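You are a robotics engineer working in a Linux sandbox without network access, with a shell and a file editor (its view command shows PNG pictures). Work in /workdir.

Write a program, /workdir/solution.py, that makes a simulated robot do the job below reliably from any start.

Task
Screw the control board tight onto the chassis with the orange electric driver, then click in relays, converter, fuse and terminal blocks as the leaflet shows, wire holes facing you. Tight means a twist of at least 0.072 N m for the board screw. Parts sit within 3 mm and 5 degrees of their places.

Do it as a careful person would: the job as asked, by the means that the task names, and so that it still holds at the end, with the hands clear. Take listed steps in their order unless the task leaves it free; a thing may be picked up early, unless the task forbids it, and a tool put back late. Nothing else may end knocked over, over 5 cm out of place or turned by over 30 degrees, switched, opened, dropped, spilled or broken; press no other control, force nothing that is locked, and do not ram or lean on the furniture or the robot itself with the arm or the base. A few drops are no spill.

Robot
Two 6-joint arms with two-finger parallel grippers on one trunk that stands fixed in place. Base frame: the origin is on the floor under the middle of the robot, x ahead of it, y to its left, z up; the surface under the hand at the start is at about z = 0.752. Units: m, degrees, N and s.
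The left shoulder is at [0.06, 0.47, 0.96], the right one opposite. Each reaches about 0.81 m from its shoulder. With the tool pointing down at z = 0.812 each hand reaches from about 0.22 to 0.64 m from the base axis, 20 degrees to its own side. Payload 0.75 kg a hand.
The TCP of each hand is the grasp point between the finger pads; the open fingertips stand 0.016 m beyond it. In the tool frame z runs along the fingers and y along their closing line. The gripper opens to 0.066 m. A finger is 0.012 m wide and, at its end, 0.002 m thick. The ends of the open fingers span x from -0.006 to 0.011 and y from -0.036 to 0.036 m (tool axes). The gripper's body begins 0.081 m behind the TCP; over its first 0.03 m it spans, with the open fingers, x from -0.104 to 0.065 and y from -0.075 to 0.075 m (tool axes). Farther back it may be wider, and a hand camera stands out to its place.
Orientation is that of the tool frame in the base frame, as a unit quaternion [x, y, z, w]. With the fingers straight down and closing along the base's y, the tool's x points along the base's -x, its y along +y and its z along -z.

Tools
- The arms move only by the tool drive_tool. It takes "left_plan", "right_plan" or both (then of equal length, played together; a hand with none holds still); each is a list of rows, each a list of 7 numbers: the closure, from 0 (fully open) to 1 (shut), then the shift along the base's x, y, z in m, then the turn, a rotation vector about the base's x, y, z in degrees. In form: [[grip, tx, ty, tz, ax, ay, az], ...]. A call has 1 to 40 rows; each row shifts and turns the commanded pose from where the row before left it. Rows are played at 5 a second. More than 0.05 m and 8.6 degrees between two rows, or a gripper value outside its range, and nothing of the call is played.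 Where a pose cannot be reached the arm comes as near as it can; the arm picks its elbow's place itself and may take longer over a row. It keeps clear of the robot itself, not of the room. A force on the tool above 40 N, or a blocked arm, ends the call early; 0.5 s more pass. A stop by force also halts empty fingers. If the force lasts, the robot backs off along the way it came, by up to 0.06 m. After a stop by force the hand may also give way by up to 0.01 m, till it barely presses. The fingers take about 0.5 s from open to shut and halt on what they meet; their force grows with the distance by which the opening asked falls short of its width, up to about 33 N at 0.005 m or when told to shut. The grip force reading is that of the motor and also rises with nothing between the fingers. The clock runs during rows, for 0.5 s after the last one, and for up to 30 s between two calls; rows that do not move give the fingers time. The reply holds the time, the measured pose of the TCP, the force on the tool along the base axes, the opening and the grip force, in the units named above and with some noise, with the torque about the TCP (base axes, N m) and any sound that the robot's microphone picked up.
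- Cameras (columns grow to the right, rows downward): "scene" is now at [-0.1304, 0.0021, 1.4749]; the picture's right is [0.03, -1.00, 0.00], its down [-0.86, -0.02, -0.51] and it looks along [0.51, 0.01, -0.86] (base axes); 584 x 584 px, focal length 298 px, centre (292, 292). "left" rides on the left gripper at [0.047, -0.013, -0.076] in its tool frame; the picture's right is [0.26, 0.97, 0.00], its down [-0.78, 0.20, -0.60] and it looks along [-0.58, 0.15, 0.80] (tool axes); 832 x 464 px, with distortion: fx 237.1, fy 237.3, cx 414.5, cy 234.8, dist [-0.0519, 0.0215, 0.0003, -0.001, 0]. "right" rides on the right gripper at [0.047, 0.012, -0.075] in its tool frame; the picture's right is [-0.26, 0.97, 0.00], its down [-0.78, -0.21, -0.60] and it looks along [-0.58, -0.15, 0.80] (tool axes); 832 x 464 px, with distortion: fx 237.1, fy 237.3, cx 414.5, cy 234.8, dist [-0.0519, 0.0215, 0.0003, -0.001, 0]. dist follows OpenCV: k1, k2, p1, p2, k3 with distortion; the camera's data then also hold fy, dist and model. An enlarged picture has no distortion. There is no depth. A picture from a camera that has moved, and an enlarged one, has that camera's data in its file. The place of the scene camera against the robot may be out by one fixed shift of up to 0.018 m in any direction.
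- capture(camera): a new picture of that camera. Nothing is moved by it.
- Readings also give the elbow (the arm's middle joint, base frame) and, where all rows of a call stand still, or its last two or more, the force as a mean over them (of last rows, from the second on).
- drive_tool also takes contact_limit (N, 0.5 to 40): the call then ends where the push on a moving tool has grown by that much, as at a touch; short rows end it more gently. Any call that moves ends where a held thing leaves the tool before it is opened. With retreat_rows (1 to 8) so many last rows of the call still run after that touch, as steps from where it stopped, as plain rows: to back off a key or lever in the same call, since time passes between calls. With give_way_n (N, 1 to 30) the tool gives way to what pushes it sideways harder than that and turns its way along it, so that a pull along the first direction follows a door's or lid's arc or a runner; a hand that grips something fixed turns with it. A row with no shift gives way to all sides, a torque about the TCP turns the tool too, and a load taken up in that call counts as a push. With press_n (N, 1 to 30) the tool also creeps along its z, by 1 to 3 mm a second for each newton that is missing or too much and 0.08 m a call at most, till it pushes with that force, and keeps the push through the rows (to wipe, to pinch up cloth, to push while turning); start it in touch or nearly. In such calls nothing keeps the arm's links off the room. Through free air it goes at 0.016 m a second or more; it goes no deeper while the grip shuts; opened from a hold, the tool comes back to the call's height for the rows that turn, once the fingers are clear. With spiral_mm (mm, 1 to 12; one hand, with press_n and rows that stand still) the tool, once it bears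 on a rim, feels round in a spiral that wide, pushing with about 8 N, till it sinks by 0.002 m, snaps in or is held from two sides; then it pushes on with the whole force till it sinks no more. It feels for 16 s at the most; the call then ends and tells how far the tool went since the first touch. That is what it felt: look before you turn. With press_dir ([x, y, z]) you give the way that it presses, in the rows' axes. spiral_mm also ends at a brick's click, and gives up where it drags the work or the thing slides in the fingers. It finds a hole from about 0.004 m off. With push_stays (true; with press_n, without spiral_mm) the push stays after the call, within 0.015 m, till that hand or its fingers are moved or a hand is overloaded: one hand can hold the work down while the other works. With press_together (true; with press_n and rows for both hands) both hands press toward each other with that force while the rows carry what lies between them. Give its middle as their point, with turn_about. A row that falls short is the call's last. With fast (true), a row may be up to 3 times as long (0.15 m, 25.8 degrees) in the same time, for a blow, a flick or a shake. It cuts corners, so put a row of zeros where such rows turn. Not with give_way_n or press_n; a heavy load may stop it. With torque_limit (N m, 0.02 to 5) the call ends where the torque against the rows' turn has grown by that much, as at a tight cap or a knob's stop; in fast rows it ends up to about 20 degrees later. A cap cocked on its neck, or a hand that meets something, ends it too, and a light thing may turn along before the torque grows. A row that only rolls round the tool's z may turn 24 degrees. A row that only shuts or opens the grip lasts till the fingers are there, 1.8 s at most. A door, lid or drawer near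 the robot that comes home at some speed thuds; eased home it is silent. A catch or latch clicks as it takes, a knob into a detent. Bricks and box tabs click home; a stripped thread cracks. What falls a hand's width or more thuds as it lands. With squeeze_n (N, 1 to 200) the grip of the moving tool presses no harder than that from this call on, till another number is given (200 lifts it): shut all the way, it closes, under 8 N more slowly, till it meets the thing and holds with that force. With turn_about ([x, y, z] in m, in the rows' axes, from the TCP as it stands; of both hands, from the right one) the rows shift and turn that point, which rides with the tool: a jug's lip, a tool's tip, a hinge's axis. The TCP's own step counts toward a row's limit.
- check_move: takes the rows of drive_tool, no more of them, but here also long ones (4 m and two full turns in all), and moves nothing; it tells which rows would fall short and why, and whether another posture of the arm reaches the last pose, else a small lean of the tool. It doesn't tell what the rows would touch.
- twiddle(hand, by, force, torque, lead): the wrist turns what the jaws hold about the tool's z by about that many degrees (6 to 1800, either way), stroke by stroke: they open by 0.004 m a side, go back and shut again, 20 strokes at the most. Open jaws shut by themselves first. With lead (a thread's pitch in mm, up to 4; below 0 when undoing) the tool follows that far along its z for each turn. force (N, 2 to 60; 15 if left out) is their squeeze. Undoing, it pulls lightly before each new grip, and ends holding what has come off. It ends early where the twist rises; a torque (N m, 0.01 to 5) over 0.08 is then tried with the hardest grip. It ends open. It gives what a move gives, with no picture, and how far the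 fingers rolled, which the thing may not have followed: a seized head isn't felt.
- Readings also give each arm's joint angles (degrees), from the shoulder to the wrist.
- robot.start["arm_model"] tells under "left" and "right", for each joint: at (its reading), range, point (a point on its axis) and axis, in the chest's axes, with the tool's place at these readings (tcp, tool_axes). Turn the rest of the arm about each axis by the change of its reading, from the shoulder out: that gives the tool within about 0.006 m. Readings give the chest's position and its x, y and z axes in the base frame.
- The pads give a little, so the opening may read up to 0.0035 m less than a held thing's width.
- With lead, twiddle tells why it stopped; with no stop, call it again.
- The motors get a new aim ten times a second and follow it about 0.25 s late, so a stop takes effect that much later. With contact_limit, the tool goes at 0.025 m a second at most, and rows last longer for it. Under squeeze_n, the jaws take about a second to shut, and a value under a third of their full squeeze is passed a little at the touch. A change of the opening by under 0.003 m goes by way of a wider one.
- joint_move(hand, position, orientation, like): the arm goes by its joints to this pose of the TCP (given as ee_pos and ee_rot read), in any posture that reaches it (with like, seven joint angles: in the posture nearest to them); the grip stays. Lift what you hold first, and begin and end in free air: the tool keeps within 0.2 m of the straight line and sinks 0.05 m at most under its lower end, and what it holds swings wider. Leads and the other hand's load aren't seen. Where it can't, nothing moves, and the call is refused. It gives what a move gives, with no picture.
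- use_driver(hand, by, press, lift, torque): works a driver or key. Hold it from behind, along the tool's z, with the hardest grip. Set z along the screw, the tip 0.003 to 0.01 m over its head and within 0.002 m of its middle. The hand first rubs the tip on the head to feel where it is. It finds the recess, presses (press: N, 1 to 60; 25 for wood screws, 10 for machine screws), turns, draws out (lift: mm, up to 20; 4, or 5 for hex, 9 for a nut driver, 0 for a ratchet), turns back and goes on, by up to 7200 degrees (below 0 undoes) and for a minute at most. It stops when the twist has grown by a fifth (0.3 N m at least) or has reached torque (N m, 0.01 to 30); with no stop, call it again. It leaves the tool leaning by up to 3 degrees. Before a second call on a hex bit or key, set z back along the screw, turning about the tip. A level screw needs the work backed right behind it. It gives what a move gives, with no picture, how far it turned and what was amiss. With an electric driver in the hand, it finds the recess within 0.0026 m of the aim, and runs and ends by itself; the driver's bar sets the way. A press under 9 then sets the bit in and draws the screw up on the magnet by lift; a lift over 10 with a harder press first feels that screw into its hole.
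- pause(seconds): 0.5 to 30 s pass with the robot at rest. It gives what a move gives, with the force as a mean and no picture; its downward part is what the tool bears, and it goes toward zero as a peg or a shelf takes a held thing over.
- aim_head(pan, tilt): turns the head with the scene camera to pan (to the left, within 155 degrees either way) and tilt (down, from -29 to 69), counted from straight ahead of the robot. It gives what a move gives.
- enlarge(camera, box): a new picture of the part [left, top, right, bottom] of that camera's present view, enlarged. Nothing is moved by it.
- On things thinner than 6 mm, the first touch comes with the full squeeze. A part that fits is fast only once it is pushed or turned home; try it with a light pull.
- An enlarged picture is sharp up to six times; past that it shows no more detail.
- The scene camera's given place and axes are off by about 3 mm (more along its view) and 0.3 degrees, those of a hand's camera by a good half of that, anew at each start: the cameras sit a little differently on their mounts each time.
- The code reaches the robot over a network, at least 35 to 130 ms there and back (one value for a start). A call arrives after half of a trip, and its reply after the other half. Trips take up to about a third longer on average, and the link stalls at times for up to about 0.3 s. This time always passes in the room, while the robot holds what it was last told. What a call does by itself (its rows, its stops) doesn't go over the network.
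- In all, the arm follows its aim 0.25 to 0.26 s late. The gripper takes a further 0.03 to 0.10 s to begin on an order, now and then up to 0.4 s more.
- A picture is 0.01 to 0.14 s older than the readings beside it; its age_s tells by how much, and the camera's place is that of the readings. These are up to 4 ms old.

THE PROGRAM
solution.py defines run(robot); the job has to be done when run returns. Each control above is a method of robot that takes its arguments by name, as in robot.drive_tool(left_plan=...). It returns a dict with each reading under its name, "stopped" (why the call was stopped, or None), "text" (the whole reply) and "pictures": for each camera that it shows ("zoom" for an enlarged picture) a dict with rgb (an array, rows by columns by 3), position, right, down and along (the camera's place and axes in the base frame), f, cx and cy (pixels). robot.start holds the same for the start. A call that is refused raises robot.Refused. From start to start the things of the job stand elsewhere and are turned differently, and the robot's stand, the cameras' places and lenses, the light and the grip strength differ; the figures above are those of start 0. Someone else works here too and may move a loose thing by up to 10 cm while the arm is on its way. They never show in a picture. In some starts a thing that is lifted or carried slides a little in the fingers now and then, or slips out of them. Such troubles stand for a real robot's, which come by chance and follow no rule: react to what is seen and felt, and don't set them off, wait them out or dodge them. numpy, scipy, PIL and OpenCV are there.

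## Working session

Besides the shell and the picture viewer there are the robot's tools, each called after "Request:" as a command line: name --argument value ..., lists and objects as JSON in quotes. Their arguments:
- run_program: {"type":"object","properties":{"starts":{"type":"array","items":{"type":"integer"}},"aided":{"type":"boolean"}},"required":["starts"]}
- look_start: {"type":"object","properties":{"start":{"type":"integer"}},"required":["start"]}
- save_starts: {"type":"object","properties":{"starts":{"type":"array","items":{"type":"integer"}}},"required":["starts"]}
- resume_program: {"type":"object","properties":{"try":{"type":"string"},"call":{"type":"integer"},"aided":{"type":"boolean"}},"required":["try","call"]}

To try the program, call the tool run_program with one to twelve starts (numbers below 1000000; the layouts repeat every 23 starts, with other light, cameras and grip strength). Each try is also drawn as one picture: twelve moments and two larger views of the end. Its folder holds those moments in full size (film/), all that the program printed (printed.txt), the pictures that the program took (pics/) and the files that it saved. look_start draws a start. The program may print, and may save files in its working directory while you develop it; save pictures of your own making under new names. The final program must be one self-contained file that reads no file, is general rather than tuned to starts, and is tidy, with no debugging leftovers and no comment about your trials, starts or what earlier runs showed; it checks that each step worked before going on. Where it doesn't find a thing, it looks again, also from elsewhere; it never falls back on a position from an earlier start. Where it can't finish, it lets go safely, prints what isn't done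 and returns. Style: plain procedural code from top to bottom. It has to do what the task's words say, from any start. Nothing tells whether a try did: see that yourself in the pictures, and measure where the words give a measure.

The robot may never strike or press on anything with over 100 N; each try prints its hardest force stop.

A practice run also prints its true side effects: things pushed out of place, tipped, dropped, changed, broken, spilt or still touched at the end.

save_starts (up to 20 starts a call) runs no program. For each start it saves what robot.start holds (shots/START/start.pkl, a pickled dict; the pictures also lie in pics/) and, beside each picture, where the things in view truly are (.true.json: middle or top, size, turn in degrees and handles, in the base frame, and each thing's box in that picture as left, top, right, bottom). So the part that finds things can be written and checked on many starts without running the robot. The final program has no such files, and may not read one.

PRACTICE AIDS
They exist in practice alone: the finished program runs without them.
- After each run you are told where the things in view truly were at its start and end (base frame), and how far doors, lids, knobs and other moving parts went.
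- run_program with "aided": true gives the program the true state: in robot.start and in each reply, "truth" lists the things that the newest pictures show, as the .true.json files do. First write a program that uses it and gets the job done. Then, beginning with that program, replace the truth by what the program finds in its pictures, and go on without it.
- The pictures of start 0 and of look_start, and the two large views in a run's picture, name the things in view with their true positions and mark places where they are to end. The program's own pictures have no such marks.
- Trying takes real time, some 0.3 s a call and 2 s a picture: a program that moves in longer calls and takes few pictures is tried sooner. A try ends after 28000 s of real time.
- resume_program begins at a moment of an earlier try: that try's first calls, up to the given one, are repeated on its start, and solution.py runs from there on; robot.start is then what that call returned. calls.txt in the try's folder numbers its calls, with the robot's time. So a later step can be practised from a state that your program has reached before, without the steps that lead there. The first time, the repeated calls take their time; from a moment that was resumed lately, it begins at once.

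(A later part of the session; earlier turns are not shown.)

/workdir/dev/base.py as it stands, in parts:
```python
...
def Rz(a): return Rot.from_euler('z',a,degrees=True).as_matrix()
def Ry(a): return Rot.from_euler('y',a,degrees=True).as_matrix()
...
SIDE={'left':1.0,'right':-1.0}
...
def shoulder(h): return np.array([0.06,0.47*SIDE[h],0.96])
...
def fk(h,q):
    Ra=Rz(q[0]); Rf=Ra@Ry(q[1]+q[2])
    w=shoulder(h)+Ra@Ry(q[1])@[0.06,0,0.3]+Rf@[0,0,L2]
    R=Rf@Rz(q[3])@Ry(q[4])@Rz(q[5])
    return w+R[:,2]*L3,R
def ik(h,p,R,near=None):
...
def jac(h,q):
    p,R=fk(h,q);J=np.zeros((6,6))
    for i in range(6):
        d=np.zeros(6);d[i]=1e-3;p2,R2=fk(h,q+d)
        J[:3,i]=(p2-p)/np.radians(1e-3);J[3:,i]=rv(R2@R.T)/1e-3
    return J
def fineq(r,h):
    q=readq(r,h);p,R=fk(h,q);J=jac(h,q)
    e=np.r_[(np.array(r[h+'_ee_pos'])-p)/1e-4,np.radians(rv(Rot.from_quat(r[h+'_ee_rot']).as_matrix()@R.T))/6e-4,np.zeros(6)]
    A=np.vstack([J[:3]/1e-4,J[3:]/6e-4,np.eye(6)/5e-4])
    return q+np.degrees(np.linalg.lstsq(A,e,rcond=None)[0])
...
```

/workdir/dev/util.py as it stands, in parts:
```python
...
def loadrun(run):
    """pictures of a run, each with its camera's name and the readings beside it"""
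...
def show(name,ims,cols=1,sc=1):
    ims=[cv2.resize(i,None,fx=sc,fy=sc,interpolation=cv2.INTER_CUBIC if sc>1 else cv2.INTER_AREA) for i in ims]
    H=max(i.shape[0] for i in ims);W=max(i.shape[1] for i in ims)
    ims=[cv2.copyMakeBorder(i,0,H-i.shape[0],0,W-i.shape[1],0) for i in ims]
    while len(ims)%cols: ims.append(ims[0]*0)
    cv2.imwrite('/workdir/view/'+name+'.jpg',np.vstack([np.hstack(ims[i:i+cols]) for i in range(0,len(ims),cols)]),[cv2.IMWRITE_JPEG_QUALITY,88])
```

View /workdir/view/a.jpg

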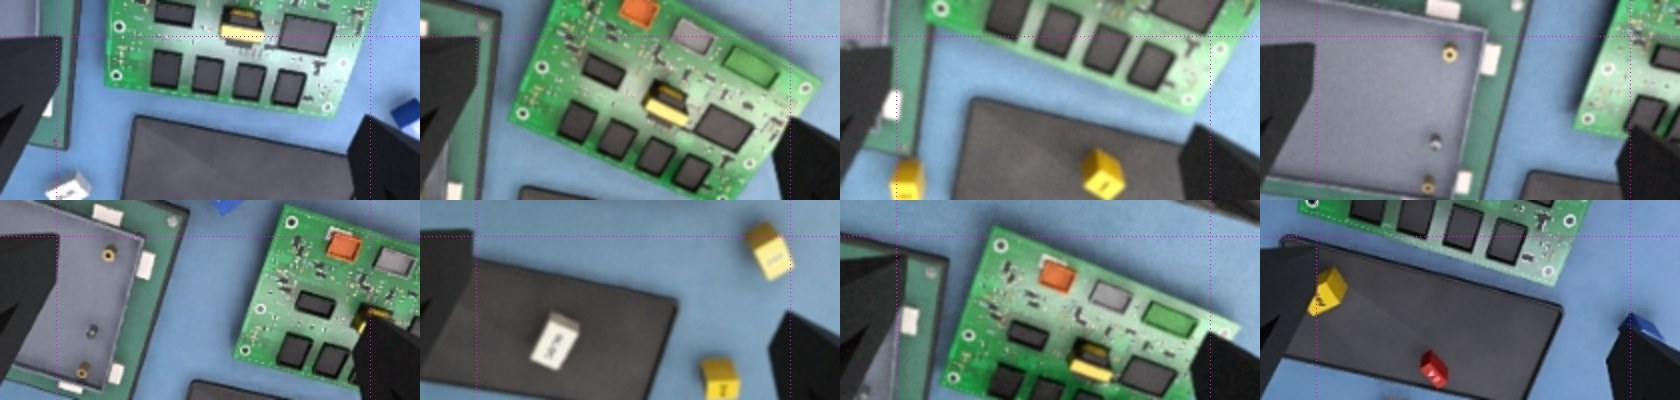

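```bash
cd /workdir; mkdir -p src; cat > src/a_geo.py <<'E'
import cv2
import numpy as np
from scipy.spatial.transform import Rotation

cv2.setNumThreads(1)

MM = 0.001
X, Y, Z = np.eye(3)


# ------------------------------------------------------------------ poses (4 x 4 matrices)

def turn(axis, degrees):
    """Rotation matrix about a unit axis."""
    x, y, z = axis
    k = np.array([[0, -z, y], [z, 0, -x], [-y, x, 0]])
    a = np.radians(degrees)
    return np.eye(3) + np.sin(a) * k + (1 - np.cos(a)) * (k @ k)


def pose(position=(0, 0, 0), rotation=None):
    out = np.eye(4)
    out[:3, 3] = position
    if rotation is not None:
        out[:3, :3] = rotation
    return out


def inverse(frame):
    return pose(-frame[:3, :3].T @ frame[:3, 3], frame[:3, :3].T)


def carry(frame, points):
    return np.asarray(points) @ frame[:3, :3].T + frame[:3, 3]


def shifted(frame, by):
    return pose(frame[:3, 3] + by, frame[:3, :3])


def nudged(frame, twist, centre=None):
    """The frame shifted by twist[:3] and turned by twist[3:] (radians) about centre."""
    centre = frame[:3, 3] if centre is None else centre
    rotation = cv2.Rodrigues(np.array(twist[3:], float))[0]
    return pose(rotation @ (frame[:3, 3] - centre) + centre + twist[:3], rotation @ frame[:3, :3])


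def twist_between(start, end, centre=None):
    """The twist with which nudged() takes start to end."""
    centre = start[:3, 3] if centre is None else centre
    change = end @ inverse(start)
    return np.r_[carry(change, centre) - centre, Rotation.from_matrix(change[:3, :3]).as_rotvec()]


def norm(vectors):
    return np.linalg.norm(vectors, axis=-1)


def unit(vectors):
    return vectors / np.maximum(norm(vectors), 1e-12)[..., None]


def wrap(degrees, period=360):
    return (degrees + period / 2) % period - period / 2


def yaw_of(frame):
    return np.degrees(np.arctan2(frame[1, 0] - frame[0, 1], frame[0, 0] + frame[1, 1]))


def lean_of(frame):
    return np.degrees(np.arccos(np.clip(frame[2, 2], -1, 1)))


def upright(position, yaw):
    return pose(position, turn(Z, yaw))


def spread(mm, degrees):
    """Six standard deviations of a pose; each argument is one number or three."""
    return np.r_[np.ones(3) * mm * MM, np.ones(3) * np.radians(degrees)]

E
cat > src/c_vis.py <<'E'

# ------------------------------------------------------------------ fitting edge models to pictures
# An edge model is an array with one row for each sample point on an edge of a thing.

AT, ALONG, INWARD, FACE_A, FACE_B, TONE = (slice(i, i + 3) for i in range(0, 18, 3))
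LIGHT, CREASE = 18, 19


def tone(rgb):
    """Brightness and two opponent colours, on a logarithmic scale."""
    mix = np.array([[1 / 3, 1 / 3, 1 / 3], [0.707, -0.707, 0], [0.408, 0.408, -0.816]], np.float32)
    return np.log(np.asarray(rgb, np.float32) + 14) @ mix.T


def edge_rows(points, along, inward, face_a, face_b, colour, crease=0):
    rows = np.zeros((len(points), 20))
    rows[:, AT], rows[:, ALONG], rows[:, INWARD] = points, along, inward
    rows[:, FACE_A], rows[:, FACE_B] = face_a, face_b
    rows[:, TONE], rows[:, LIGHT] = tone(COLOURS[colour][0]), COLOURS[colour][1]
    rows[:, CREASE] = crease
    return rows


def line_edge(start, end, inward, face_a, face_b, colour, count, crease=0):
    start, end = np.asarray(start, float), np.asarray(end, float)
    points = start + np.outer((np.arange(count) + 0.75) / (count + 0.5), end - start)
    return edge_rows(points, unit(end - start), inward, face_a, face_b, colour, crease)


def rectangle_edges(centre, size, colour, count, inside=1, axes=(X, Y, Z)):
    """A flat rectangle of that colour; with inside -1, a window in that colour."""
    rows = []
    for i in (0, 1):
        for side in (-1, 1):
            middle, half = centre + side * axes[i] * size[i] / 2, axes[1 - i] * size[1 - i] / 2
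            rows.append(line_edge(middle - half, middle + half, -side * inside * axes[i],
                                  axes[2], axes[2], colour, count))
    return np.vstack(rows)


def circle_edges(centre, radius, colour, count, inside=1):
    angles = np.arange(count) * 2 * np.pi / count
    outward = np.c_[np.cos(angles), np.sin(angles), np.zeros(count)]
    return edge_rows(centre + radius * outward, np.cross(Z, outward), -inside * outward, Z, Z, colour)


def box_edges(foot, size, colour, count, crease=0):
    """The twelve edges of a box that stands with the middle of its bottom at foot."""
    axes, rows = np.eye(3), []
    for i, j, k in ((0, 1, 2), (1, 2, 0), (2, 0, 1)):
        for a in (-1, 1):
            for b in (-1, 1):
                middle = foot + (Z * size[2] + a * axes[i] * size[i] + b * axes[j] * size[j]) / 2
                half = axes[k] * size[k] / 2
                rows.append(line_edge(middle - half, middle + half, -a * axes[i] - b * axes[j], a * axes[i],
                                      b * axes[j], colour, np.resize(count, 3)[k], crease))
    return np.vstack(rows)


def solid(foot, size, frame=None):
    """A box as its centre frame and half sizes; foot is the middle of its bottom."""
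    centre = pose(np.asarray(foot, float) + Z * size[2] / 2)
    return (centre if frame is None else frame @ centre), np.asarray(size, float) / 2


def placed(solids, frame):
    return [(frame @ centre, half) for centre, half in solids]


def project(picture, points):
    local = (np.asarray(points) - picture["frame"][:3, 3]) @ picture["frame"][:3, :3]
    return local[..., :2] / np.maximum(local[..., 2:], 1e-3) * picture["f"] + picture["centre"]


def rays(picture, pixels):
    flat = (np.asarray(pixels, float) - picture["centre"]) / picture["f"]
    return unit(np.concatenate([flat, np.ones_like(flat[..., :1])], -1) @ picture["frame"][:3, :3].T)


def on_level(picture, pixels, height):
    """Where the pixels' rays meet a level plane."""
    eye, way = picture["frame"][:3, 3], rays(picture, pixels)
    return eye + way * ((height - eye[2]) / np.minimum(way[..., 2:], -1e-3))


def sample(image, pixels):
    flat = np.asarray(pixels, np.float32).reshape(-1, 2)
    padded = np.resize(flat, (-(-len(flat) // 1024), 1024, 2))
    values = cv2.remap(image, padded, None, cv2.INTER_LINEAR, borderMode=cv2.BORDER_CONSTANT)
    return values.reshape((-1,) + image.shape[2:])[:len(flat)].reshape(np.shape(pixels)[:-1] + image.shape[2:])


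def hidden(eye, points, solids):
    """Which points have one of the solids between them and the eye."""
    out = np.zeros(len(points), bool)
    for centre, half in solids:
        start = (points - centre[:3, 3]) @ centre[:3, :3]
        way = (eye - points) @ centre[:3, :3] + 1e-12
        a, b = (-half - start) / way, (half - start) / way
        enter = np.maximum(np.minimum(a, b).max(1), 0)
        out |= (np.minimum(np.maximum(a, b).min(1), 1) - enter) * norm(way) > 0.3 * MM
    return out


def visible_edges(picture, model, frame, blockers=()):
    """The model's samples that the picture shows, their outward normals in it, and which are creases."""
    edges, eye = model["edges"], picture["frame"][:3, 3]
    view = unit(carry(inverse(frame), eye) - edges[:, AT])
    a, b = (view * edges[:, FACE_A]).sum(1), (view * edges[:, FACE_B]).sum(1)
    flat = (edges[:, FACE_A] == edges[:, FACE_B]).all(1)
    crease = ~flat & (np.minimum(a, b) > 0.2) & (edges[:, CREASE] > 0)
    points = carry(frame, edges[:, AT])
    pixels = project(picture, points)
    keep = np.flatnonzero(np.where(flat, a > 0.15, crease | (a * b < 0)) & (sample(picture["free"], pixels) > 250))
    keep = keep[~hidden(eye, points[keep], placed(model.get("solids", []), frame) + list(blockers))]
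    edges, pixels = edges[keep], pixels[keep]
    along = unit(project(picture, carry(frame, edges[:, AT] + 1e-4 * edges[:, ALONG])) - pixels)
    inward = project(picture, carry(frame, edges[:, AT] + 1e-4 * edges[:, INWARD])) - pixels
    normals = along[:, ::-1] * [1, -1]
    return keep, normals * -np.sign((normals * inward).sum(1))[:, None], crease[keep]


def edge_strength(edges, inner, outer):
    """How much nearer to an edge's own colour its inner side is than its outer side."""
    scale = np.stack([edges[..., LIGHT], 1 + 0 * edges[..., LIGHT], 1 + 0 * edges[..., LIGHT]], -1)
    return norm((outer - edges[..., TONE]) * scale) - norm((inner - edges[..., TONE]) * scale)


def match_edges(picture, model, frame, reach, blockers=()):
    """For each visible sample, the nearest fitting edge within reach (pixels) along its normal."""
    keep, normals, crease = visible_edges(picture, model, frame, blockers)
    if not len(keep):
        return keep, np.zeros((0, 2)), normals, np.zeros(0)
    edges = model["edges"][keep]
    pixels = project(picture, carry(frame, edges[:, AT]))
    steps = np.arange(-reach - 4, reach + 4.1)
    line = pixels[:, None] + steps[:, None] * normals[:, None]
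    sideways = normals[:, None, ::-1] * [1.2, -1.2]
    profile = sample(picture["rgb"], np.stack([line - sideways, line, line + sideways])).mean(0)
    tones = tone(profile)
    inner, outer = tones[:, 2:-6], tones[:, 6:-2]
    shade = np.abs(inner - outer)[..., 0] * np.exp(-(norm((outer - inner)[..., 1:]) / 0.3) ** 2)
    strength = np.where(crease[:, None], shade, edge_strength(edges[:, None], inner, outer))
    slope = norm(profile[:, 2:] - profile[:, :-2])
    peak = (slope[:, 3:-3] >= slope[:, 2:-4]) & (slope[:, 3:-3] >= slope[:, 4:-2])
    score = np.tanh(strength / 0.35) * peak * np.exp(-0.5 * (steps[4:-4] / reach) ** 2)
    best, row = score.argmax(1), np.arange(len(keep))
    window = slope[row[:, None], best[:, None] + np.arange(1, 6)]
    window = np.clip(np.minimum(window, window[:, 2:3]) - 0.4 * window[:, 2:3], 1e-9, None)
    offset = steps[4:-4][best] + window @ np.arange(-2, 3) / window.sum(1)
    weight = np.clip((score[row, best] - 0.12) / 0.25, 0, 1)
    return keep, pixels + offset[:, None] * normals, normals, weight


def fit(pictures, model, frame, sigma, reaches=(10, 6, 4, 3), blockers=(), centre=None, prior=None):
    """Refine a thing's frame in one or more pictures; sigma tells how far it may lie from the prior."""
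    prior = frame if prior is None else prior
    centre = prior[:3, 3] if centre is None else centre
    information = np.diag(sigma ** -2.0)
    for reach in reaches:
        matches = [match_edges(picture, model, frame, reach, blockers) for picture in pictures]
        weight = np.concatenate([match[3] for match in matches])
        for cut in (reach, reach / 2, reach / 4):
            rows, misses = [], []
            for picture, (keep, found, normals, _) in zip(pictures, matches):
                points = carry(frame, model["edges"][keep, AT])
                local = carry(inverse(picture["frame"]), points)
                pull = np.c_[normals, -(normals * local[:, :2]).sum(1) / local[:, 2]] * picture["f"] / local[:, 2:]
                pull = pull @ picture["frame"][:3, :3].T
                rows.append(np.c_[pull, np.cross(points - centre, pull)])
                misses.append(((found - project(picture, points)) * normals).sum(1))
            rows, miss = np.vstack(rows), np.concatenate(misses)
            trust = weight / (1 + (miss / cut) ** 2) ** 2 / max(1, cut) ** 2
            total = rows.T @ (rows * trust[:, None]) + information
            pull = rows.T @ (trust * miss) - information @ twist_between(prior, frame, centre)
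            frame = nudged(frame, np.linalg.solve(total, pull), centre)
    hits = int(((np.abs(miss) < 1.3) & (weight > 0.3)).sum())
    return {"frame": frame, "hits": hits, "share": hits / max(len(miss), 1), "covariance": np.linalg.inv(total)}


def rank_frames(picture, model, frames, blur, blockers=()):
    """A coarse score for each of many frames that all show the thing much as the first does."""
    keep, normals, crease = visible_edges(picture, model, frames[0], blockers)
    some = np.flatnonzero(~crease)[::max(1, len(keep) // 250)]
    if not len(some):
        return np.zeros(len(frames))
    edges, normals, frames = model["edges"][keep[some]], normals[some], np.asarray(frames)
    if ("soft", blur) not in picture:
        picture["soft", blur] = cv2.GaussianBlur(tone(picture["rgb"]), (0, 0), blur * 0.6)
    pixels = project(picture, edges[:, AT] @ frames[:, :3, :3].transpose(0, 2, 1) + frames[:, None, :3, 3])
    inner, outer = (sample(picture["soft", blur], pixels + side * blur * normals) for side in (-1, 1))
    free = sample(picture["free"], pixels) > 250
    return (np.tanh(edge_strength(edges, inner, outer) / 0.35) * free).mean(1)

E
cat > dev/hooks0.py <<'E'
exec(open('/workdir/src/a_geo.py').read())
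COLOURS={'pcb':((25,140,65),0.15),'white':((235,235,240),0.7),'black':((25,25,28),0.5),'teal':((70,120,115),0.3),'steel':((110,120,145),0.3),'brass':((170,150,105),0.2),
'yellow':((220,185,40),0.1),'green':((75,150,60),0.2),'grey':((120,122,135),0.3),'orange':((205,100,35),0.1),'blue':((35,80,190),0.2),'red':((170,30,35),0.1),'mat':((85,130,180),0.3)}
exec(open('/workdir/src/c_vis.py').read())
FINGER=np.array([[10,-.3,16],[-2,-.3,16],[10,2,16],[-2,2,16],[29,5,-54],[29,25,-54],[27,5,-48],[27,25,-48],[-22,5,-54],[-22,25,-54],[27,6,-61],[27,25,-61],[22,6,-74],[22,25,-74],[-16,6,-81],[-16,25,-81]])*MM
MOUNT={h:pose([0.047,-0.0125*s,-0.0754],Rotation.from_matrix(np.array([[0.2564*s,0.9666,0],[-0.7751,0.2057*s,-0.5974],[-0.5774,0.153*s,0.802]]).T).as_matrix()) for h,s in (('left',1),('right',-1))}
def topic(p):
    R=Rotation.from_matrix(np.c_[p['right'],p['down'],p['along']]).as_matrix()
    q={'frame':pose(p['position'],R),'f':p['f'],'centre':np.array([p['cx'],p['cy']])-0.5,'rgb':p['rgb'].astype(np.float32),'src':p}
    free=np.zeros(p['rgb'].shape[:2],np.uint8);free[4:-4,4:-4]=255
    if p['cam']!='scene':
        o=p['r'][p['cam']+'_opening'];c=dict(q,frame=MOUNT[p['cam']])
        for s in (1,-1):
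            uv=cv2.convexHull(np.clip(project(c,(FINGER+Y*o/2)*[1,s,1]),-2e4,2e4).astype(np.int32))
            cv2.fillConvexPoly(free,uv,0);cv2.polylines(free,[uv],True,0,int(q['f']*0.06))
    q['free']=free
    return q
def draw(pic,model,frame,im=None,sc=1,blockers=()):
    if im is None: im=cv2.resize(np.clip(pic['rgb'][:,:,::-1],0,255).astype(np.uint8),None,fx=sc,fy=sc,interpolation=cv2.INTER_CUBIC)
    keep,found,n,w=match_edges(pic,model,frame,3,blockers)
    uv=project(pic,carry(frame,model['edges'][keep,AT]))
    for a,b,c in zip(uv,found,w):
        ok=c>0.3 and norm(a-b)<1.3
        cv2.circle(im,tuple((((a+.5)*sc-.5)*8).round().astype(int).tolist()),7,(255,0,255) if ok else (0,0,255),-1,cv2.LINE_AA,3)
    return im
E
cat > dev/models0.py <<'E'
BP=dict(bx=150,by=220,hx=63,hy=100,px=18,ro=5.1,ri=2.75,sh=9,rx=49,ry1=19,ry2=57,rsx=33.5,rsy=26.5,cx=0,cy=59,csx=30.5,csy=45.5,fx=0,fy=-56,fsx=17.5,fsy=33.5,
 tx=-56,th=8,gy=48,ey=-6,oy=-53,tsx=19.5,gsy=45.5,esy=31.5,osy=25.5,yx=0,yy=0,ysx=10.5,ysy=35,yh=28)
def board_model(P):
    g={k:v*MM for k,v in P.items()};E=[rectangle_edges(0*X,(g['bx'],g['by']),'pcb',40)];S=[]
    for x in (-g['hx'],g['px'],g['hx']):
        for y in (-g['hy'],g['hy']):
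            E+=[circle_edges(np.array([x,y,0]),g['ro'],'white',14),circle_edges(np.array([x,y,0]),g['ri'],'white',8,-1)]
    for x,y,sx,sy,h,c in [(g['rx'],y,g['rsx'],g['rsy'],g['sh'],'black') for y in (g['ry2'],g['ry1'],-g['ry1'],-g['ry2'])]+[(g['cx'],g['cy'],g['csx'],g['csy'],g['sh'],'black'),(g['fx'],g['fy'],g['fsx'],g['fsy'],g['sh'],'black'),(g['tx'],g['gy'],g['tsx'],g['gsy'],g['th'],'green'),(g['tx'],g['ey'],g['tsx'],g['esy'],g['th'],'grey'),(g['tx'],g['oy'],g['tsx'],g['osy'],g['th'],'orange')]:
        E.append(box_edges(np.array([x,y,0]),(sx,sy,h),c,(6,6,1)));S.append(solid([x,y,0],(sx,sy,h)))
    E.append(rectangle_edges(np.array([g['yx'],g['yy'],g['yh']]),(g['ysx'],g['ysy']),'yellow',6));S.append(solid([g['yx'],g['yy'],0],(g['ysx'],g['ysy'],g['yh'])));S.append(solid([0,0,0],(.026,.024,.022)))
    return {'edges':np.vstack(E),'solids':S}
CP=dict(px=230,py=310,tx=222,ty=302,cx=170,cy=250,ch=12,wl=24,ww=12,wh=5,wx=91.3,wy=131.3,wa=90,wb=60,sh=19,sr=2.2,ox=0,oy=0)
def chassis_model(P):
    g={k:v*MM for k,v in P.items()};o=np.array([g['ox'],g['oy'],0])
    E=[box_edges(-Z*.012+o,(g['px'],g['py'],.012),'black',(30,30,0)),rectangle_edges(o,(g['tx'],g['ty']),'teal',30),box_edges(0*X,(g['cx'],g['cy'],g['ch']),'steel',(30,30,0))]
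    S=[]
    for s in (1,-1):
        S+=[solid([s*(g['cx']/2-.0012),0,0],(.0024,g['cy'],g['ch'])),solid([0,s*(g['cy']/2-.0012),0],(g['cx'],.0024,g['ch']))]
        for t in (1,-1):
            for c,z in (([s*g['wx'],t*g['wa'],0],(g['ww'],g['wl'],g['wh'])),([s*g['wb'],t*g['wy'],0],(g['wl'],g['ww'],g['wh']))):
                E.append(box_edges(o+c,z,'white',(4,4,0)));S.append(solid(o+c,z))
            E.append(circle_edges(np.array([s*.063,t*.1,g['sh']]),g['sr'],'black',12))
    return {'edges':np.vstack(E),'solids':S}
E
cat > dev/ba.py <<'E'
import sys;sys.path.insert(0,'/workdir/dev')
from util import *
exec(open('/workdir/dev/hooks0.py').read());exec(open('/workdir/dev/models0.py').read())
def joined(*pairs):
    E=[];S=[]
    for m,T in pairs:
        e=m['edges'].copy();e[:,AT]=carry(T,e[:,AT])
        for s in (ALONG,INWARD,FACE_A,FACE_B): e[:,s]=e[:,s]@T[:3,:3].T
        E.append(e);S+=placed(m['solids'],T)
    return {'edges':np.vstack(E),'solids':S}
TR={'007_start0':([0.374,0.239,0.7616],4,[0.43,-0.05,0.752]),'007_start18':([0.357,0.31,0.7616],12,[0.43,0,0.752])}
if __name__=='__main__':
  out={};ims=[]
  for run,(b,yaw,c) in TR.items():
    M=joined((board_model(BP),upright(b,yaw)),(chassis_model(CP),pose(c)))
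    for i,p in enumerate(loadrun(run)):
        if i<14 and i not in (1,2,3,4): continue
        pic=topic(p);t=time.time();eye=pic['frame'][:3,3]
        if p['cam']=='scene':
            r=fit([pic],M,np.eye(4),spread(5,0.3),(16,10,6,4,3),centre=np.array(c))
        else:
            ctr=np.array(p['r'][p['cam']+'_ee_pos'])
            g=np.radians(np.arange(-7.5,7.6,1.5));F=[np.eye(4)]+[nudged(np.eye(4),np.r_[0,0,0,pic['frame'][:3,:3]@[x,y,z]],eye) for x in g for y in g for z in g[1::2]]
            s=rank_frames(pic,M,F,6)
            r=max((fit([pic],M,F[k],spread(8,4),(14,10,8,6,4,3,3),centre=ctr,prior=np.eye(4)) for k in np.argsort(-s)[:4]),key=lambda r:r['hits'])
            e=twist_between(np.eye(4),inverse(r['frame']),ctr)
            if i%4==0: print(run,i,p['cam'],r['hits'],'%.2f'%r['share'],(e[:3]*1000).round(1),np.degrees(e[3:]).round(2),'%.2fs'%(time.time()-t))
        out[run,i]=r
        if i in(14,15,44): ims.append(draw(pic,M,r['frame']))
  print(np.round([r['share'] for r in out.values()],2))
  pickle.dump(out,open('/workdir/dev/fits.pkl','wb'));show('a',ims,2)
E
python3 dev/ba.py
```

```text
007_start0 16 right 194 0.65 [-1.9 -3.3  1. ] [ 2.03 -1.81  0.03] 0.14s
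007_start0 20 right 215 0.70 [-1.3 -0.2  0.3] [ 0.89 -1.18  0.49] 0.14s
007_start0 24 right 141 0.68 [1.8 3.1 1. ] [-0.15 -0.53  0.13] 0.11s
007_start0 28 left 347 0.63 [ 2.2 -1.9  2.4] [ 0.4  -1.01 -1.55] 0.18s
007_start0 32 left 529 0.67 [ 0.5 -1.4  0.1] [ 0.74 -1.74 -1.08] 0.23s
007_start0 36 left 379 0.71 [-1.7 -2.9  0.9] [ 0.53 -1.79 -1.55] 0.18s
007_start0 40 left 413 0.73 [-0.8 -2.3  1.9] [ 0.73 -1.55 -1.52] 0.18s
007_start0 44 left 380 0.77 [ 3.3 -0.1  4. ] [ 1.71  0.32 -1.73] 0.15s
007_start0 48 left 306 0.74 [ 1.6 -0.6  1.2] [ 0.51 -0.57 -1.8 ] 0.15s
007_start0 52 left 421 0.69 [ 1.5 -2.3  2.3] [ 1.14 -0.62 -2.01] 0.18s
007_start18 16 right 235 0.36 [ 4.7 -1.   2. ] [ 0.91  0.32 -0.23] 0.19s
007_start18 20 right 278 0.57 [-6.8  8.  -2.9] [ 0.89 -0.9   0.26] 0.18s
007_start18 24 right 342 0.41 [ 2.6 -3.1  2.2] [ 0.76  0.15 -0.24] 0.22s
007_start18 28 left 143 0.64 [-3.3 -3.   1.6] [-1.33  0.31  4.39] 0.11s
007_start18 32 left 282 0.57 [-0.4  3.   0.7] [-1.79  1.62  4.19] 0.15s
007_start18 36 left 231 0.75 [-1.8 -1.   1. ] [-3.06  1.16  3.72] 0.13s
007_start18 40 left 454 0.64 [-0.1 -1.5  0.2] [-0.88 -0.27  4.17] 0.20s
007_start18 44 left 417 0.70 [-1.1 -0.7 -0.4] [-2.16  0.97  4.25] 0.17s
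007_start18 48 left 531 0.66 [-1.1 -3.5 -1.1] [-0.8  -0.62  4.7 ] 0.22s
007_start18 52 left 282 0.61 [-1.3  1.7 -2.7] [-0.5  -1.13  4.22] 0.18s
[0.75 0.71 0.66 0.75 0.78 0.6  0.65 0.65 0.48 0.58 0.7  0.58 0.61 0.64 0.68 0.62 0.6  0.51 0.63 0.73 0.72 0.66 0.67 0.66 0.7  0.73 0.71 0.58 0.77 0.64 0.73 0.76 0.76 0.75 0.77 0.66 0.72 0.64 0.74
 0.77 0.62 0.68 0.69 0.73 0.61 0.75 0.76 0.64 0.64 0.69 0.72 0.42 0.36 0.52 0.61 0.57 0.57 0.71 0.56 0.6  0.41 0.51 0.73 0.62 0.64 0.73 0.66 0.7  0.57 0.61 0.66 0.68 0.75 0.58 0.51 0.74 0.64 0.64
 0.67 0.73 0.7  0.7  0.64 0.52 0.66 0.71 0.77 0.72 0.61 0.63 0.71 0.57]
```

View /workdir/view/a.jpg

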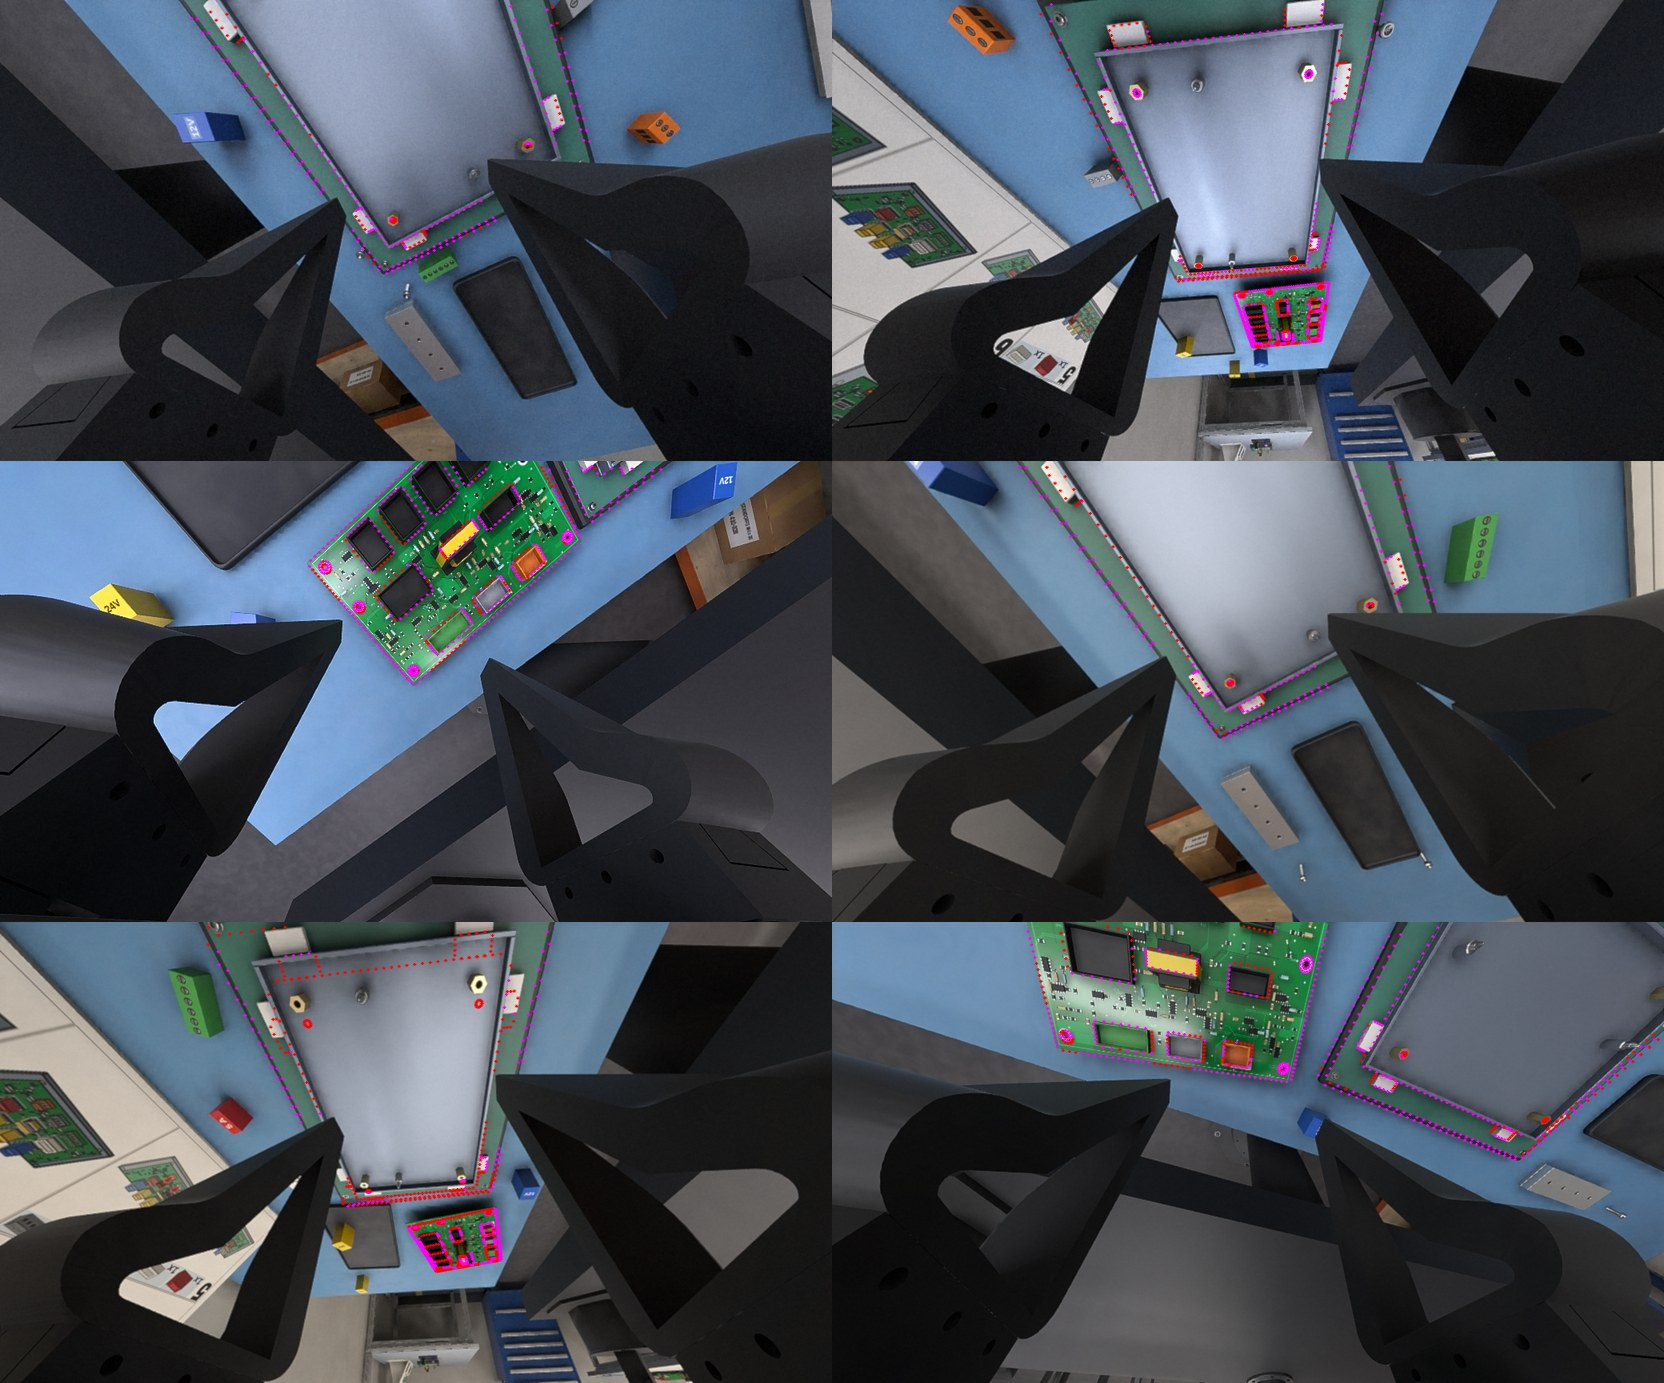

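```bash
cd /workdir; python3 - <<'E'
s=open('src/c_vis.py').read()
s=s.replace("LIGHT, CREASE = 18, 19","LIGHT, CREASE, SPAN = 18, 19, 20")
s=s.replace("def edge_rows(points, along, inward, face_a, face_b, colour, crease=0):\n    rows = np.zeros((len(points), 20))","def edge_rows(points, along, inward, face_a, face_b, colour, length, crease=0):\n    rows = np.zeros((len(points), 21))")
s=s.replace("    rows[:, CREASE] = crease\n","    rows[:, CREASE], rows[:, SPAN] = crease, length / max(len(points), 1)\n")
s=s.replace("inward, face_a, face_b, colour, crease)\n\n\ndef rectangle","inward, face_a, face_b, colour, norm(end - start), crease)\n\n\ndef rectangle")
s=s.replace("-inside * outward, Z, Z, colour)","-inside * outward, Z, Z, colour,\n                     2 * np.pi * radius)")
s=s.replace('''    keep = np.flatnonzero(np.where(flat, a > 0.15, crease | (a * b < 0)) & (sample(picture["free"], pixels) > 250))
    keep = keep[~hidden(eye, points[keep], placed(model.get("solids", []), frame) + list(blockers))]
    edges, pixels = edges[keep], pixels[keep]
    along = unit(project(picture, carry(frame, edges[:, AT] + 1e-4 * edges[:, ALONG])) - pixels)
''','''    along = (project(picture, carry(frame, edges[:, AT] + 1e-4 * edges[:, ALONG])) - pixels) / 1e-4
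    apart = np.arange(len(edges)) * 0.618 % 1 < norm(along) * edges[:, SPAN] / 3.5
    facing = np.where(flat, a > 0.15, crease | (a * b < 0))
    keep = np.flatnonzero(facing & apart & (sample(picture["free"], pixels) > 250))
    keep = keep[~hidden(eye, points[keep], placed(model.get("solids", []), frame) + list(blockers))]
    edges, pixels, along = edges[keep], pixels[keep], unit(along[keep])
''')
open('src/c_vis.py','w').write(s)
E
cat > dev/ba2.py <<'E'
from ba import *
fits=pickle.load(open('/workdir/dev/fits.pkl','rb'))
pics={}
for run in TR:
    for i,p in enumerate(loadrun(run)):
        if (run,i) in fits: pics[run,i]=topic(p);pics[run,i]['rgb']=p['rgb']
bk=[k for k in BP if k not in('hy',)];ck=list(CP)
x=np.r_[[BP[k] for k in bk],[CP[k] for k in ck],np.zeros(8)]
def model(x,run):
    b,yaw,c=TR[run];o=x[-8:].reshape(2,4)[list(TR).index(run)]
    return joined((board_model(dict(BP,**dict(zip(bk,x)))),upright(b+o[:3]*MM,yaw+o[3])),(chassis_model(dict(zip(ck,x[len(bk):]))),pose(c)))
for it,reach in enumerate([6,5,4,3,3,3,3]):
    H=np.eye(len(x))*0.1;g=np.zeros(len(x));rs=[]
    for run in TR:
        M=model(x,run);D=np.stack([(model(x+np.eye(len(x))[k]*0.01,run)['edges'][:,AT]-M['edges'][:,AT])/0.01 for k in range(len(x))],-1)
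        for (rn,i),pic in pics.items():
            if rn!=run: continue
            p=pic['src'];sc=p['cam']=='scene';ctr=np.array(TR[run][2]) if sc else np.array(p['r'][p['cam']+'_ee_pos']);sig=spread(5,0.3) if sc else spread(8,4)
            r=fits[run,i]=fit([pic],M,fits[run,i]['frame'],sig,(reach+1,reach),centre=ctr,prior=np.eye(4))
            if r['share']<0.6: continue
            F=r['frame'];keep,found,n,w=match_edges(pic,M,F,reach)
            pts=carry(F,M['edges'][keep,AT]);loc=carry(inverse(pic['frame']),pts)
            pull=(np.c_[n,-(n*loc[:,:2]).sum(1)/loc[:,2]]*pic['f']/loc[:,2:])@pic['frame'][:3,:3].T
            A=np.c_[pull,np.cross(pts-ctr,pull)];B=np.einsum('ni,nik->nk',pull@F[:3,:3],D[keep]);m=((found-project(pic,pts))*n).sum(1)
            w=w/(1+(m/(reach/3))**2)**2;rs+=list(m[w>0.1])
            U=np.linalg.inv(A.T@(A*w[:,None])+np.diag(sig**-2.));W=B.T@(A*w[:,None])
            H+=B.T@(B*w[:,None])-W@U@W.T;g+=B.T@(w*m)-W@U@A.T@(w*m)
    x=x+np.linalg.solve(H,g)
print(np.std(rs),np.round([r['share'] for r in fits.values()],2))
print({k:round(float(v),2) for k,v in zip(bk,x)});print({k:round(float(v),2) for k,v in zip(ck,x[len(bk):])},x[-8:])
pickle.dump({k:dict(r,cam=pics[k]['src']['cam'],r=pics[k]['src']['r'],cmd=pics[k]['src']['cmd'],camframe=pics[k]['frame']) for k,r in fits.items()},open('/workdir/dev/fits2.pkl','wb'))
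E
python3 dev/ba.py >/dev/null; time python3 dev/ba2.py
```

```text
0.4834528880431487 [0.72 0.8  0.82 0.84 0.95 0.67 0.71 0.8  0.52 0.63 0.75 0.63 0.73 0.83 0.87 0.75 0.81 0.54 0.74 0.9  0.84 0.8  0.76 0.8  0.86 0.86 0.82 0.77 0.8  0.75 0.89 0.87 0.91 0.93 0.9  0.86 0.9  0.74 0.93
 0.86 0.77 0.84 0.9  0.86 0.81 0.88 0.74 0.77 0.78 0.81 0.85 0.4  0.33 0.56 0.69 0.63 0.75 0.84 0.76 0.81 0.4  0.63 0.85 0.64 0.82 0.83 0.79 0.92 0.82 0.74 0.81 0.85 0.91 0.73 0.64 0.85 0.81 0.83
 0.83 0.93 0.85 0.85 0.75 0.68 0.82 0.84 0.88 0.89 0.81 0.78 0.82 0.63]
{'bx': 149.96, 'by': 220.54, 'hx': 62.86, 'px': 17.92, 'ro': 4.79, 'ri': 3.06, 'sh': 10.54, 'rx': 48.16, 'ry1': 19.07, 'ry2': 56.11, 'rsx': 31.68, 'rsy': 24.74, 'cx': -2.34, 'cy': 57.95, 'csx': 27.95, 'csy': 43.03, 'fx': -1.91, 'fy': -55.2, 'fsx': 15.67, 'fsy': 31.92, 'tx': -57.31, 'th': 9.44, 'gy': 47.81, 'ey': -6.09, 'oy': -52.24, 'tsx': 18.26, 'gsy': 43.27, 'esy': 30.84, 'osy': 24.09, 'yx': -2.1, 'yy': 0.07, 'ysx': 9.41, 'ysy': 34.58, 'yh': 27.86}
{'px': 228.08, 'py': 307.07, 'tx': 220.57, 'ty': 300.43, 'cx': 169.92, 'cy': 249.93, 'ch': 11.81, 'wl': 23.35, 'ww': 11.26, 'wh': 6.64, 'wx': 91.87, 'wy': 131.83, 'wa': 90.21, 'wb': 60.24, 'sh': 18.52, 'sr': 2.16, 'ox': -0.15, 'oy': 0.1} [-0.2854  0.7713  0.3861 -0.0852 -0.7845  0.8166  0.3225 -0.3237]
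real	0m15.645s
user	0m23.347s
sys	0m0.072s
```

```bash
cd /workdir; cat > dev/errm.py <<'E'
from ba import *
np.set_printoptions(precision=2,suppress=True,linewidth=220)
F=pickle.load(open('/workdir/dev/fits2.pkl','rb'))
def skew(v): return np.array([[0,-v[2],v[1]],[v[2],0,-v[0]],[-v[1],v[0],0]])
for run in TR:
  for h in SIDE:
    rows=[]
    for (rn,i),r in F.items():
        if rn!=run or r['cam']!=h or r['share']<0.7: continue
        q=fineq(r['r'],h);p,R=fk(h,q);J=jac(h,q);d=q-ik(h,*r['cmd'][h],q)
        e=twist_between(np.eye(4),inverse(r['frame']),p)
        W=np.linalg.cholesky(np.linalg.inv(r['covariance']*4+np.diag(spread(0.3,0.08)**2))).T
        rad=np.radians(1);w=p-R[:,2]*L3;el=shoulder(h)+Rz(q[0])@Ry(q[1])@[0.06,0,0.3]
        tool=np.block([[R*MM,0*R],[0*R,R*rad]])
        base=np.block([[np.eye(3)*MM,-skew(p-shoulder(h))*rad],[0*R,np.eye(3)*rad]])
        com=w+R[:,2]*0.09
        tq=np.array([0,np.cross(com-shoulder(h),-Z)@J[3:,1]+0.8*np.cross((el+w)/2-shoulder(h),-Z)@J[3:,1],np.cross(com-el,-Z)@J[3:,2]+0.8*np.cross((w-el)/2,-Z)@J[3:,2],np.cross(com-w,-Z)@J[3:,3]*10,np.cross(com-w,-Z)@J[3:,4]*10,0])
        rows.append(dict(e=e,W=W,q=J*rad,tool=tool,base=base,grav=(J*tq*rad)[:,1:5],lag=J*d*rad,scale=J*(q-[0,30,80,0,60,0])/57.3*rad,wrot=np.vstack([0*R,np.eye(3)*rad]),R=R))
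    print(run,h,len(rows))
    for keys in (['tool'],['tool','wrot'],['tool','q'],['tool','q','base'],['tool','q','grav'],['tool','q','lag'],['tool','q','scale']):
        A=[np.hstack([r[k] for k in keys]) for r in rows]
        M=np.vstack([r['W']@a for r,a in zip(rows,A)]);y=np.concatenate([r['W']@r['e'] for r in rows])
        x=np.linalg.solve(M.T@M+np.eye(M.shape[1])/9,M.T@y);res=np.array([r['e']-a@x for r,a in zip(rows,A)])
        print('  ','+'.join(keys),'chi %.2f'%np.sqrt(((y-M@x)**2).sum()/(len(y)-len(x))),res[:,:3].std(0)*1000,np.degrees(res[:,3:].std(0)),x if h=='left' else '')
E
python3 dev/errm.py
```

```text
007_start0 left 28
   tool chi 4.98 [0.68 1.11 1.36] [0.33 0.29 0.31] [-0.31 -0.09 -1.6   0.02  0.13  1.39]
   tool+wrot chi 2.35 [0.98 1.06 1.37] [0.19 0.32 0.34] [-0.38  0.57 -1.52  0.27 -0.08 -0.29  0.56 -1.4  -1.8 ]
   tool+q chi 1.03 [0.72 0.36 0.73] [0.09 0.14 0.06] [-0.28 -0.38 -2.95  0.07  0.01  0.27 -0.51  0.17 -0.01  1.38 -0.47  0.27]
   tool+q+base chi 0.44 [0.41 0.34 0.22] [0.09 0.13 0.06] [-0.38 -0.55 -1.6  -0.01  0.01  0.33 -0.2   0.04  0.17  1.25 -0.62  0.33 -1.11 -1.61  1.99  0.35 -0.24 -0.2 ]
   tool+q+grav chi 0.83 [0.6  0.32 0.49] [0.08 0.16 0.06] [-0.25 -0.34 -3.33  0.09 -0.06  0.27 -0.51 -0.18  0.8   1.38 -0.47  0.27  0.53 -2.15 -0.26 -0.12]
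   tool+q+lag chi 1.04 [0.71 0.36 0.7 ] [0.09 0.15 0.06] [-0.25 -0.35 -3.05  0.06  0.02  0.27 -0.51  0.16  0.    1.39 -0.48  0.27  0.01  0.02  0.   -0.13  0.03 -0.02]
   tool+q+scale chi 0.72 [0.52 0.32 0.46] [0.08 0.15 0.08] [-0.18 -0.35 -2.98  0.09 -0.06  0.27 -0.57  0.23 -0.18  1.37 -0.38  0.27 -0.07  0.51  0.35  0.08  0.25  0.02]
007_start0 right 9
   tool chi 4.26 [0.78 2.33 0.83] [0.69 0.23 0.18] 
   tool+wrot chi 1.99 [1.36 2.21 0.81] [0.61 0.3  0.17] 
   tool+q chi 2.08 [1.13 2.29 0.74] [0.76 0.28 0.1 ] 
   tool+q+base chi 1.58 [0.92 2.16 0.71] [0.64 0.25 0.16] 
   tool+q+grav chi 1.99 [1.   2.36 0.96] [0.73 0.3  0.1 ] 
   tool+q+lag chi 1.92 [0.9  2.45 1.1 ] [0.74 0.28 0.1 ] 
   tool+q+scale chi 2.08 [1.02 2.26 1.13] [0.7  0.29 0.14] 
007_start18 left 25
   tool chi 5.70 [0.89 0.8  1.18] [0.23 0.33 0.23] [-2.28 -0.32  0.02 -0.23 -0.07 -4.57]
   tool+wrot chi 2.38 [0.88 0.8  1.19] [0.2  0.3  0.21] [-2.17 -0.4   0.01 -0.45  0.01 -3.42 -1.39  0.55  1.19]
   tool+q chi 1.27 [0.67 0.62 0.69] [0.15 0.14 0.06] [-2.11  0.39  1.11 -0.23  0.04 -2.07  0.1  -0.72  0.99 -0.87 -1.14 -2.07]
   tool+q+base chi 0.58 [0.43 0.49 0.28] [0.14 0.14 0.05] [-2.32  0.02  2.59 -0.22  0.01 -2.02  0.13 -0.6   0.28 -0.69 -1.08 -2.02 -3.44  1.27  2.23  0.13  0.46  0.14]
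   tool+q+grav chi 1.00 [0.7  0.68 0.35] [0.19 0.16 0.06] [-2.39  0.56  2.03 -0.13  0.09 -2.07  0.06 -1.5   1.65 -0.82 -1.15 -2.07  0.8  -1.42  0.06  0.06]
   tool+q+lag chi 1.26 [0.67 0.61 0.67] [0.15 0.14 0.06] [-2.09  0.38  0.95 -0.23  0.05 -2.06  0.11 -0.72  1.   -0.88 -1.18 -2.06  0.02  0.01  0.07 -0.03 -0.03 -0.04]
   tool+q+scale chi 0.80 [0.55 0.65 0.42] [0.19 0.16 0.1 ] [-2.53  0.45  2.35 -0.14  0.1  -2.06  0.38 -0.93  1.06 -0.82 -1.1  -2.06  0.4   0.48  0.12 -0.04  0.03 -0.  ]
007_start18 right 6
   tool chi 8.67 [1.63 1.57 1.03] [0.33 0.29 0.22] 
   tool+wrot chi 3.50 [2.4  1.73 0.83] [0.72 0.58 0.2 ] 
   tool+q chi 0.85 [0.4  0.22 0.36] [0.13 0.2  0.06] 
   tool+q+base chi 0.55 [0.39 0.33 0.27] [0.14 0.16 0.03] 
   tool+q+grav chi 0.89 [0.38 0.25 0.32] [0.14 0.2  0.05] 
   tool+q+lag chi 0.79 [0.43 0.37 0.27] [0.14 0.17 0.08] 
   tool+q+scale chi 0.92 [0.31 0.22 0.36] [0.14 0.18 0.07] 
```

```bash
cd /workdir; cat > dev/fing.py <<'E'
from ba import *
np.set_printoptions(precision=2,suppress=True,linewidth=220)
FP=dict(xa=-1,xb=10,y0=0,zt=15,sa=-0.3,si=0.09,sb=0.2,yo=2,so=0.38)
def finger_edges(P,o):
    d=32;E=[]
    a0=np.array([P['xa'],P['y0'],P['zt']]);a1=a0+np.array([P['sa'],P['si'],-1])*d
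    b0=np.array([P['xb'],P['y0'],P['zt']]);c0=np.array([P['xb'],P['yo'],P['zt']]);c1=c0+np.array([P['sb'],P['so'],-1])*d
    for s in (1,-1):
        f=lambda v:(v*MM+Y*o/2)*[1,s,1]
        E+=[line_edge(f(a0),f(a1),X,-Z,-Z,'black',16),line_edge(f(a0+X),f(b0-X),-Z,-Z,-Z,'black',6),line_edge(f(c0),f(c1),-X,-Z,-Z,'black',16)]
    return {'edges':np.vstack(E),'solids':[]}
G={}
for s in range(23):
    d=pickle.load(open(f'/workdir/shots/{s}/start.pkl','rb'))
    for h in SIDE:
        p=d['pictures'][h];K=np.array([[p['f'],0,p['cx']-.5],[0,p['fy'],p['cy']-.5],[0,0,1]])
        q=topic(dict(p,rgb=cv2.undistort(p['rgb'],K,p['dist']),cam='scene'));q['frame']=MOUNT[h];G[s,h]=[(q,d[h+'_opening'])]
for s in (0,18):
    for p in loadrun(f'007_start{s}')[6:12]:
        o=p['r'][p['cam']+'_opening']
        q=topic(dict(p,cam='scene'));q['frame']=MOUNT[p['cam']]
        if o>0.01:G[s,p['cam']].append((q,o))
ks=list(FP);x=np.array([FP[k] for k in ks],float);T={k:np.eye(4) for k in G};sig=spread(1.3,0.12)
for it,reach in enumerate([10,8,6,5,4,3,3,3]):
    H=np.eye(len(x))*0.1;g=np.zeros(len(x));rs=[];sh=[]
    for k,L in G.items():
        r=fit([L[0][0]],finger_edges(dict(zip(ks,x)),L[0][1]),T[k],sig,(reach+2,reach,3),prior=np.eye(4));T[k]=F=r['frame'];sh.append(r['share'])
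        As=[];Bs=[];ms=[];ws=[]
        for pic,o in L:
            mod=lambda x:finger_edges(dict(zip(ks,x)),o)
            M=mod(x);D=np.stack([(mod(x+np.eye(len(x))[j]*0.001)['edges'][:,AT]-M['edges'][:,AT])/0.001 for j in range(len(x))],-1)
            keep,found,n,w=match_edges(pic,M,F,reach)
            pts=carry(F,M['edges'][keep,AT]);loc=carry(inverse(pic['frame']),pts)
            pull=(np.c_[n,-(n*loc[:,:2]).sum(1)/loc[:,2]]*pic['f']/loc[:,2:])@pic['frame'][:3,:3].T
            As.append(np.c_[pull,np.cross(pts,pull)]);Bs.append(np.einsum('ni,nik->nk',pull@F[:3,:3],D[keep]));m=((found-project(pic,pts))*n).sum(1);ms.append(m)
            ws.append(w/(1+(m/(reach/3))**2)**2)
        A,B,m,w=np.vstack(As),np.vstack(Bs),np.concatenate(ms),np.concatenate(ws);rs+=list(m[w>0.1])
        U=np.linalg.inv(A.T@(A*w[:,None])+np.diag(sig**-2.));W=B.T@(A*w[:,None])
        H+=B.T@(B*w[:,None])-W@U@W.T;g+=B.T@(w*m)-W@U@(A.T@(w*m)-twist_between(np.eye(4),F)/sig**2)
    x=x+np.linalg.solve(H,g)
print(np.std(rs),dict(zip(ks,x.round(3).tolist())),np.array(sh))
E=np.array([twist_between(np.eye(4),t) for t in T.values()])
for i in (0,1):print(E[i::2,:3].mean(0)*1000,E[i::2,:3].std(0)*1000,np.abs(E[i::2,:3]).max(0)*1000)
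E
python3 dev/fing.py; cat > /tmp/a.py <<'E'
import sys;sys.path.insert(0,'/workdir/dev')
from util import *
ims=[loadrun(r)[5]['rgb'][:,:,::-1] for r in ('007_start18',)]
show('a',[(255*(i/255.)**0.6).astype(np.uint8) for i in ims],2,1.6)
E
python3 /tmp/a.py
```

```text
0.2550605518129652 {'xa': -1.403, 'xb': 8.197, 'y0': -0.087, 'zt': 15.657, 'sa': -0.348, 'si': 0.095, 'sb': 0.213, 'yo': 2.831, 'so': 0.403} [0.99 0.78 0.99 0.86 0.99 0.79 0.96 0.89 0.99 0.89 1.   0.83 0.96 0.89 0.97 0.85 1.   0.9  1.   0.89 0.99 0.85 1.   0.9  1.   0.76 1.   0.9  0.93 0.85 1.   0.79 0.99 0.93 0.97 0.89 1.   0.56 1.   0.93 0.96 0.82 0.96
 0.83 1.   0.9 ]
[0.08 0.17 0.17] [1.45 1.16 1.53] [3.48 3.18 3.48]
[-0.09  0.57 -0.13] [1.54 0.98 1.07] [3.4  3.31 2.48]
```

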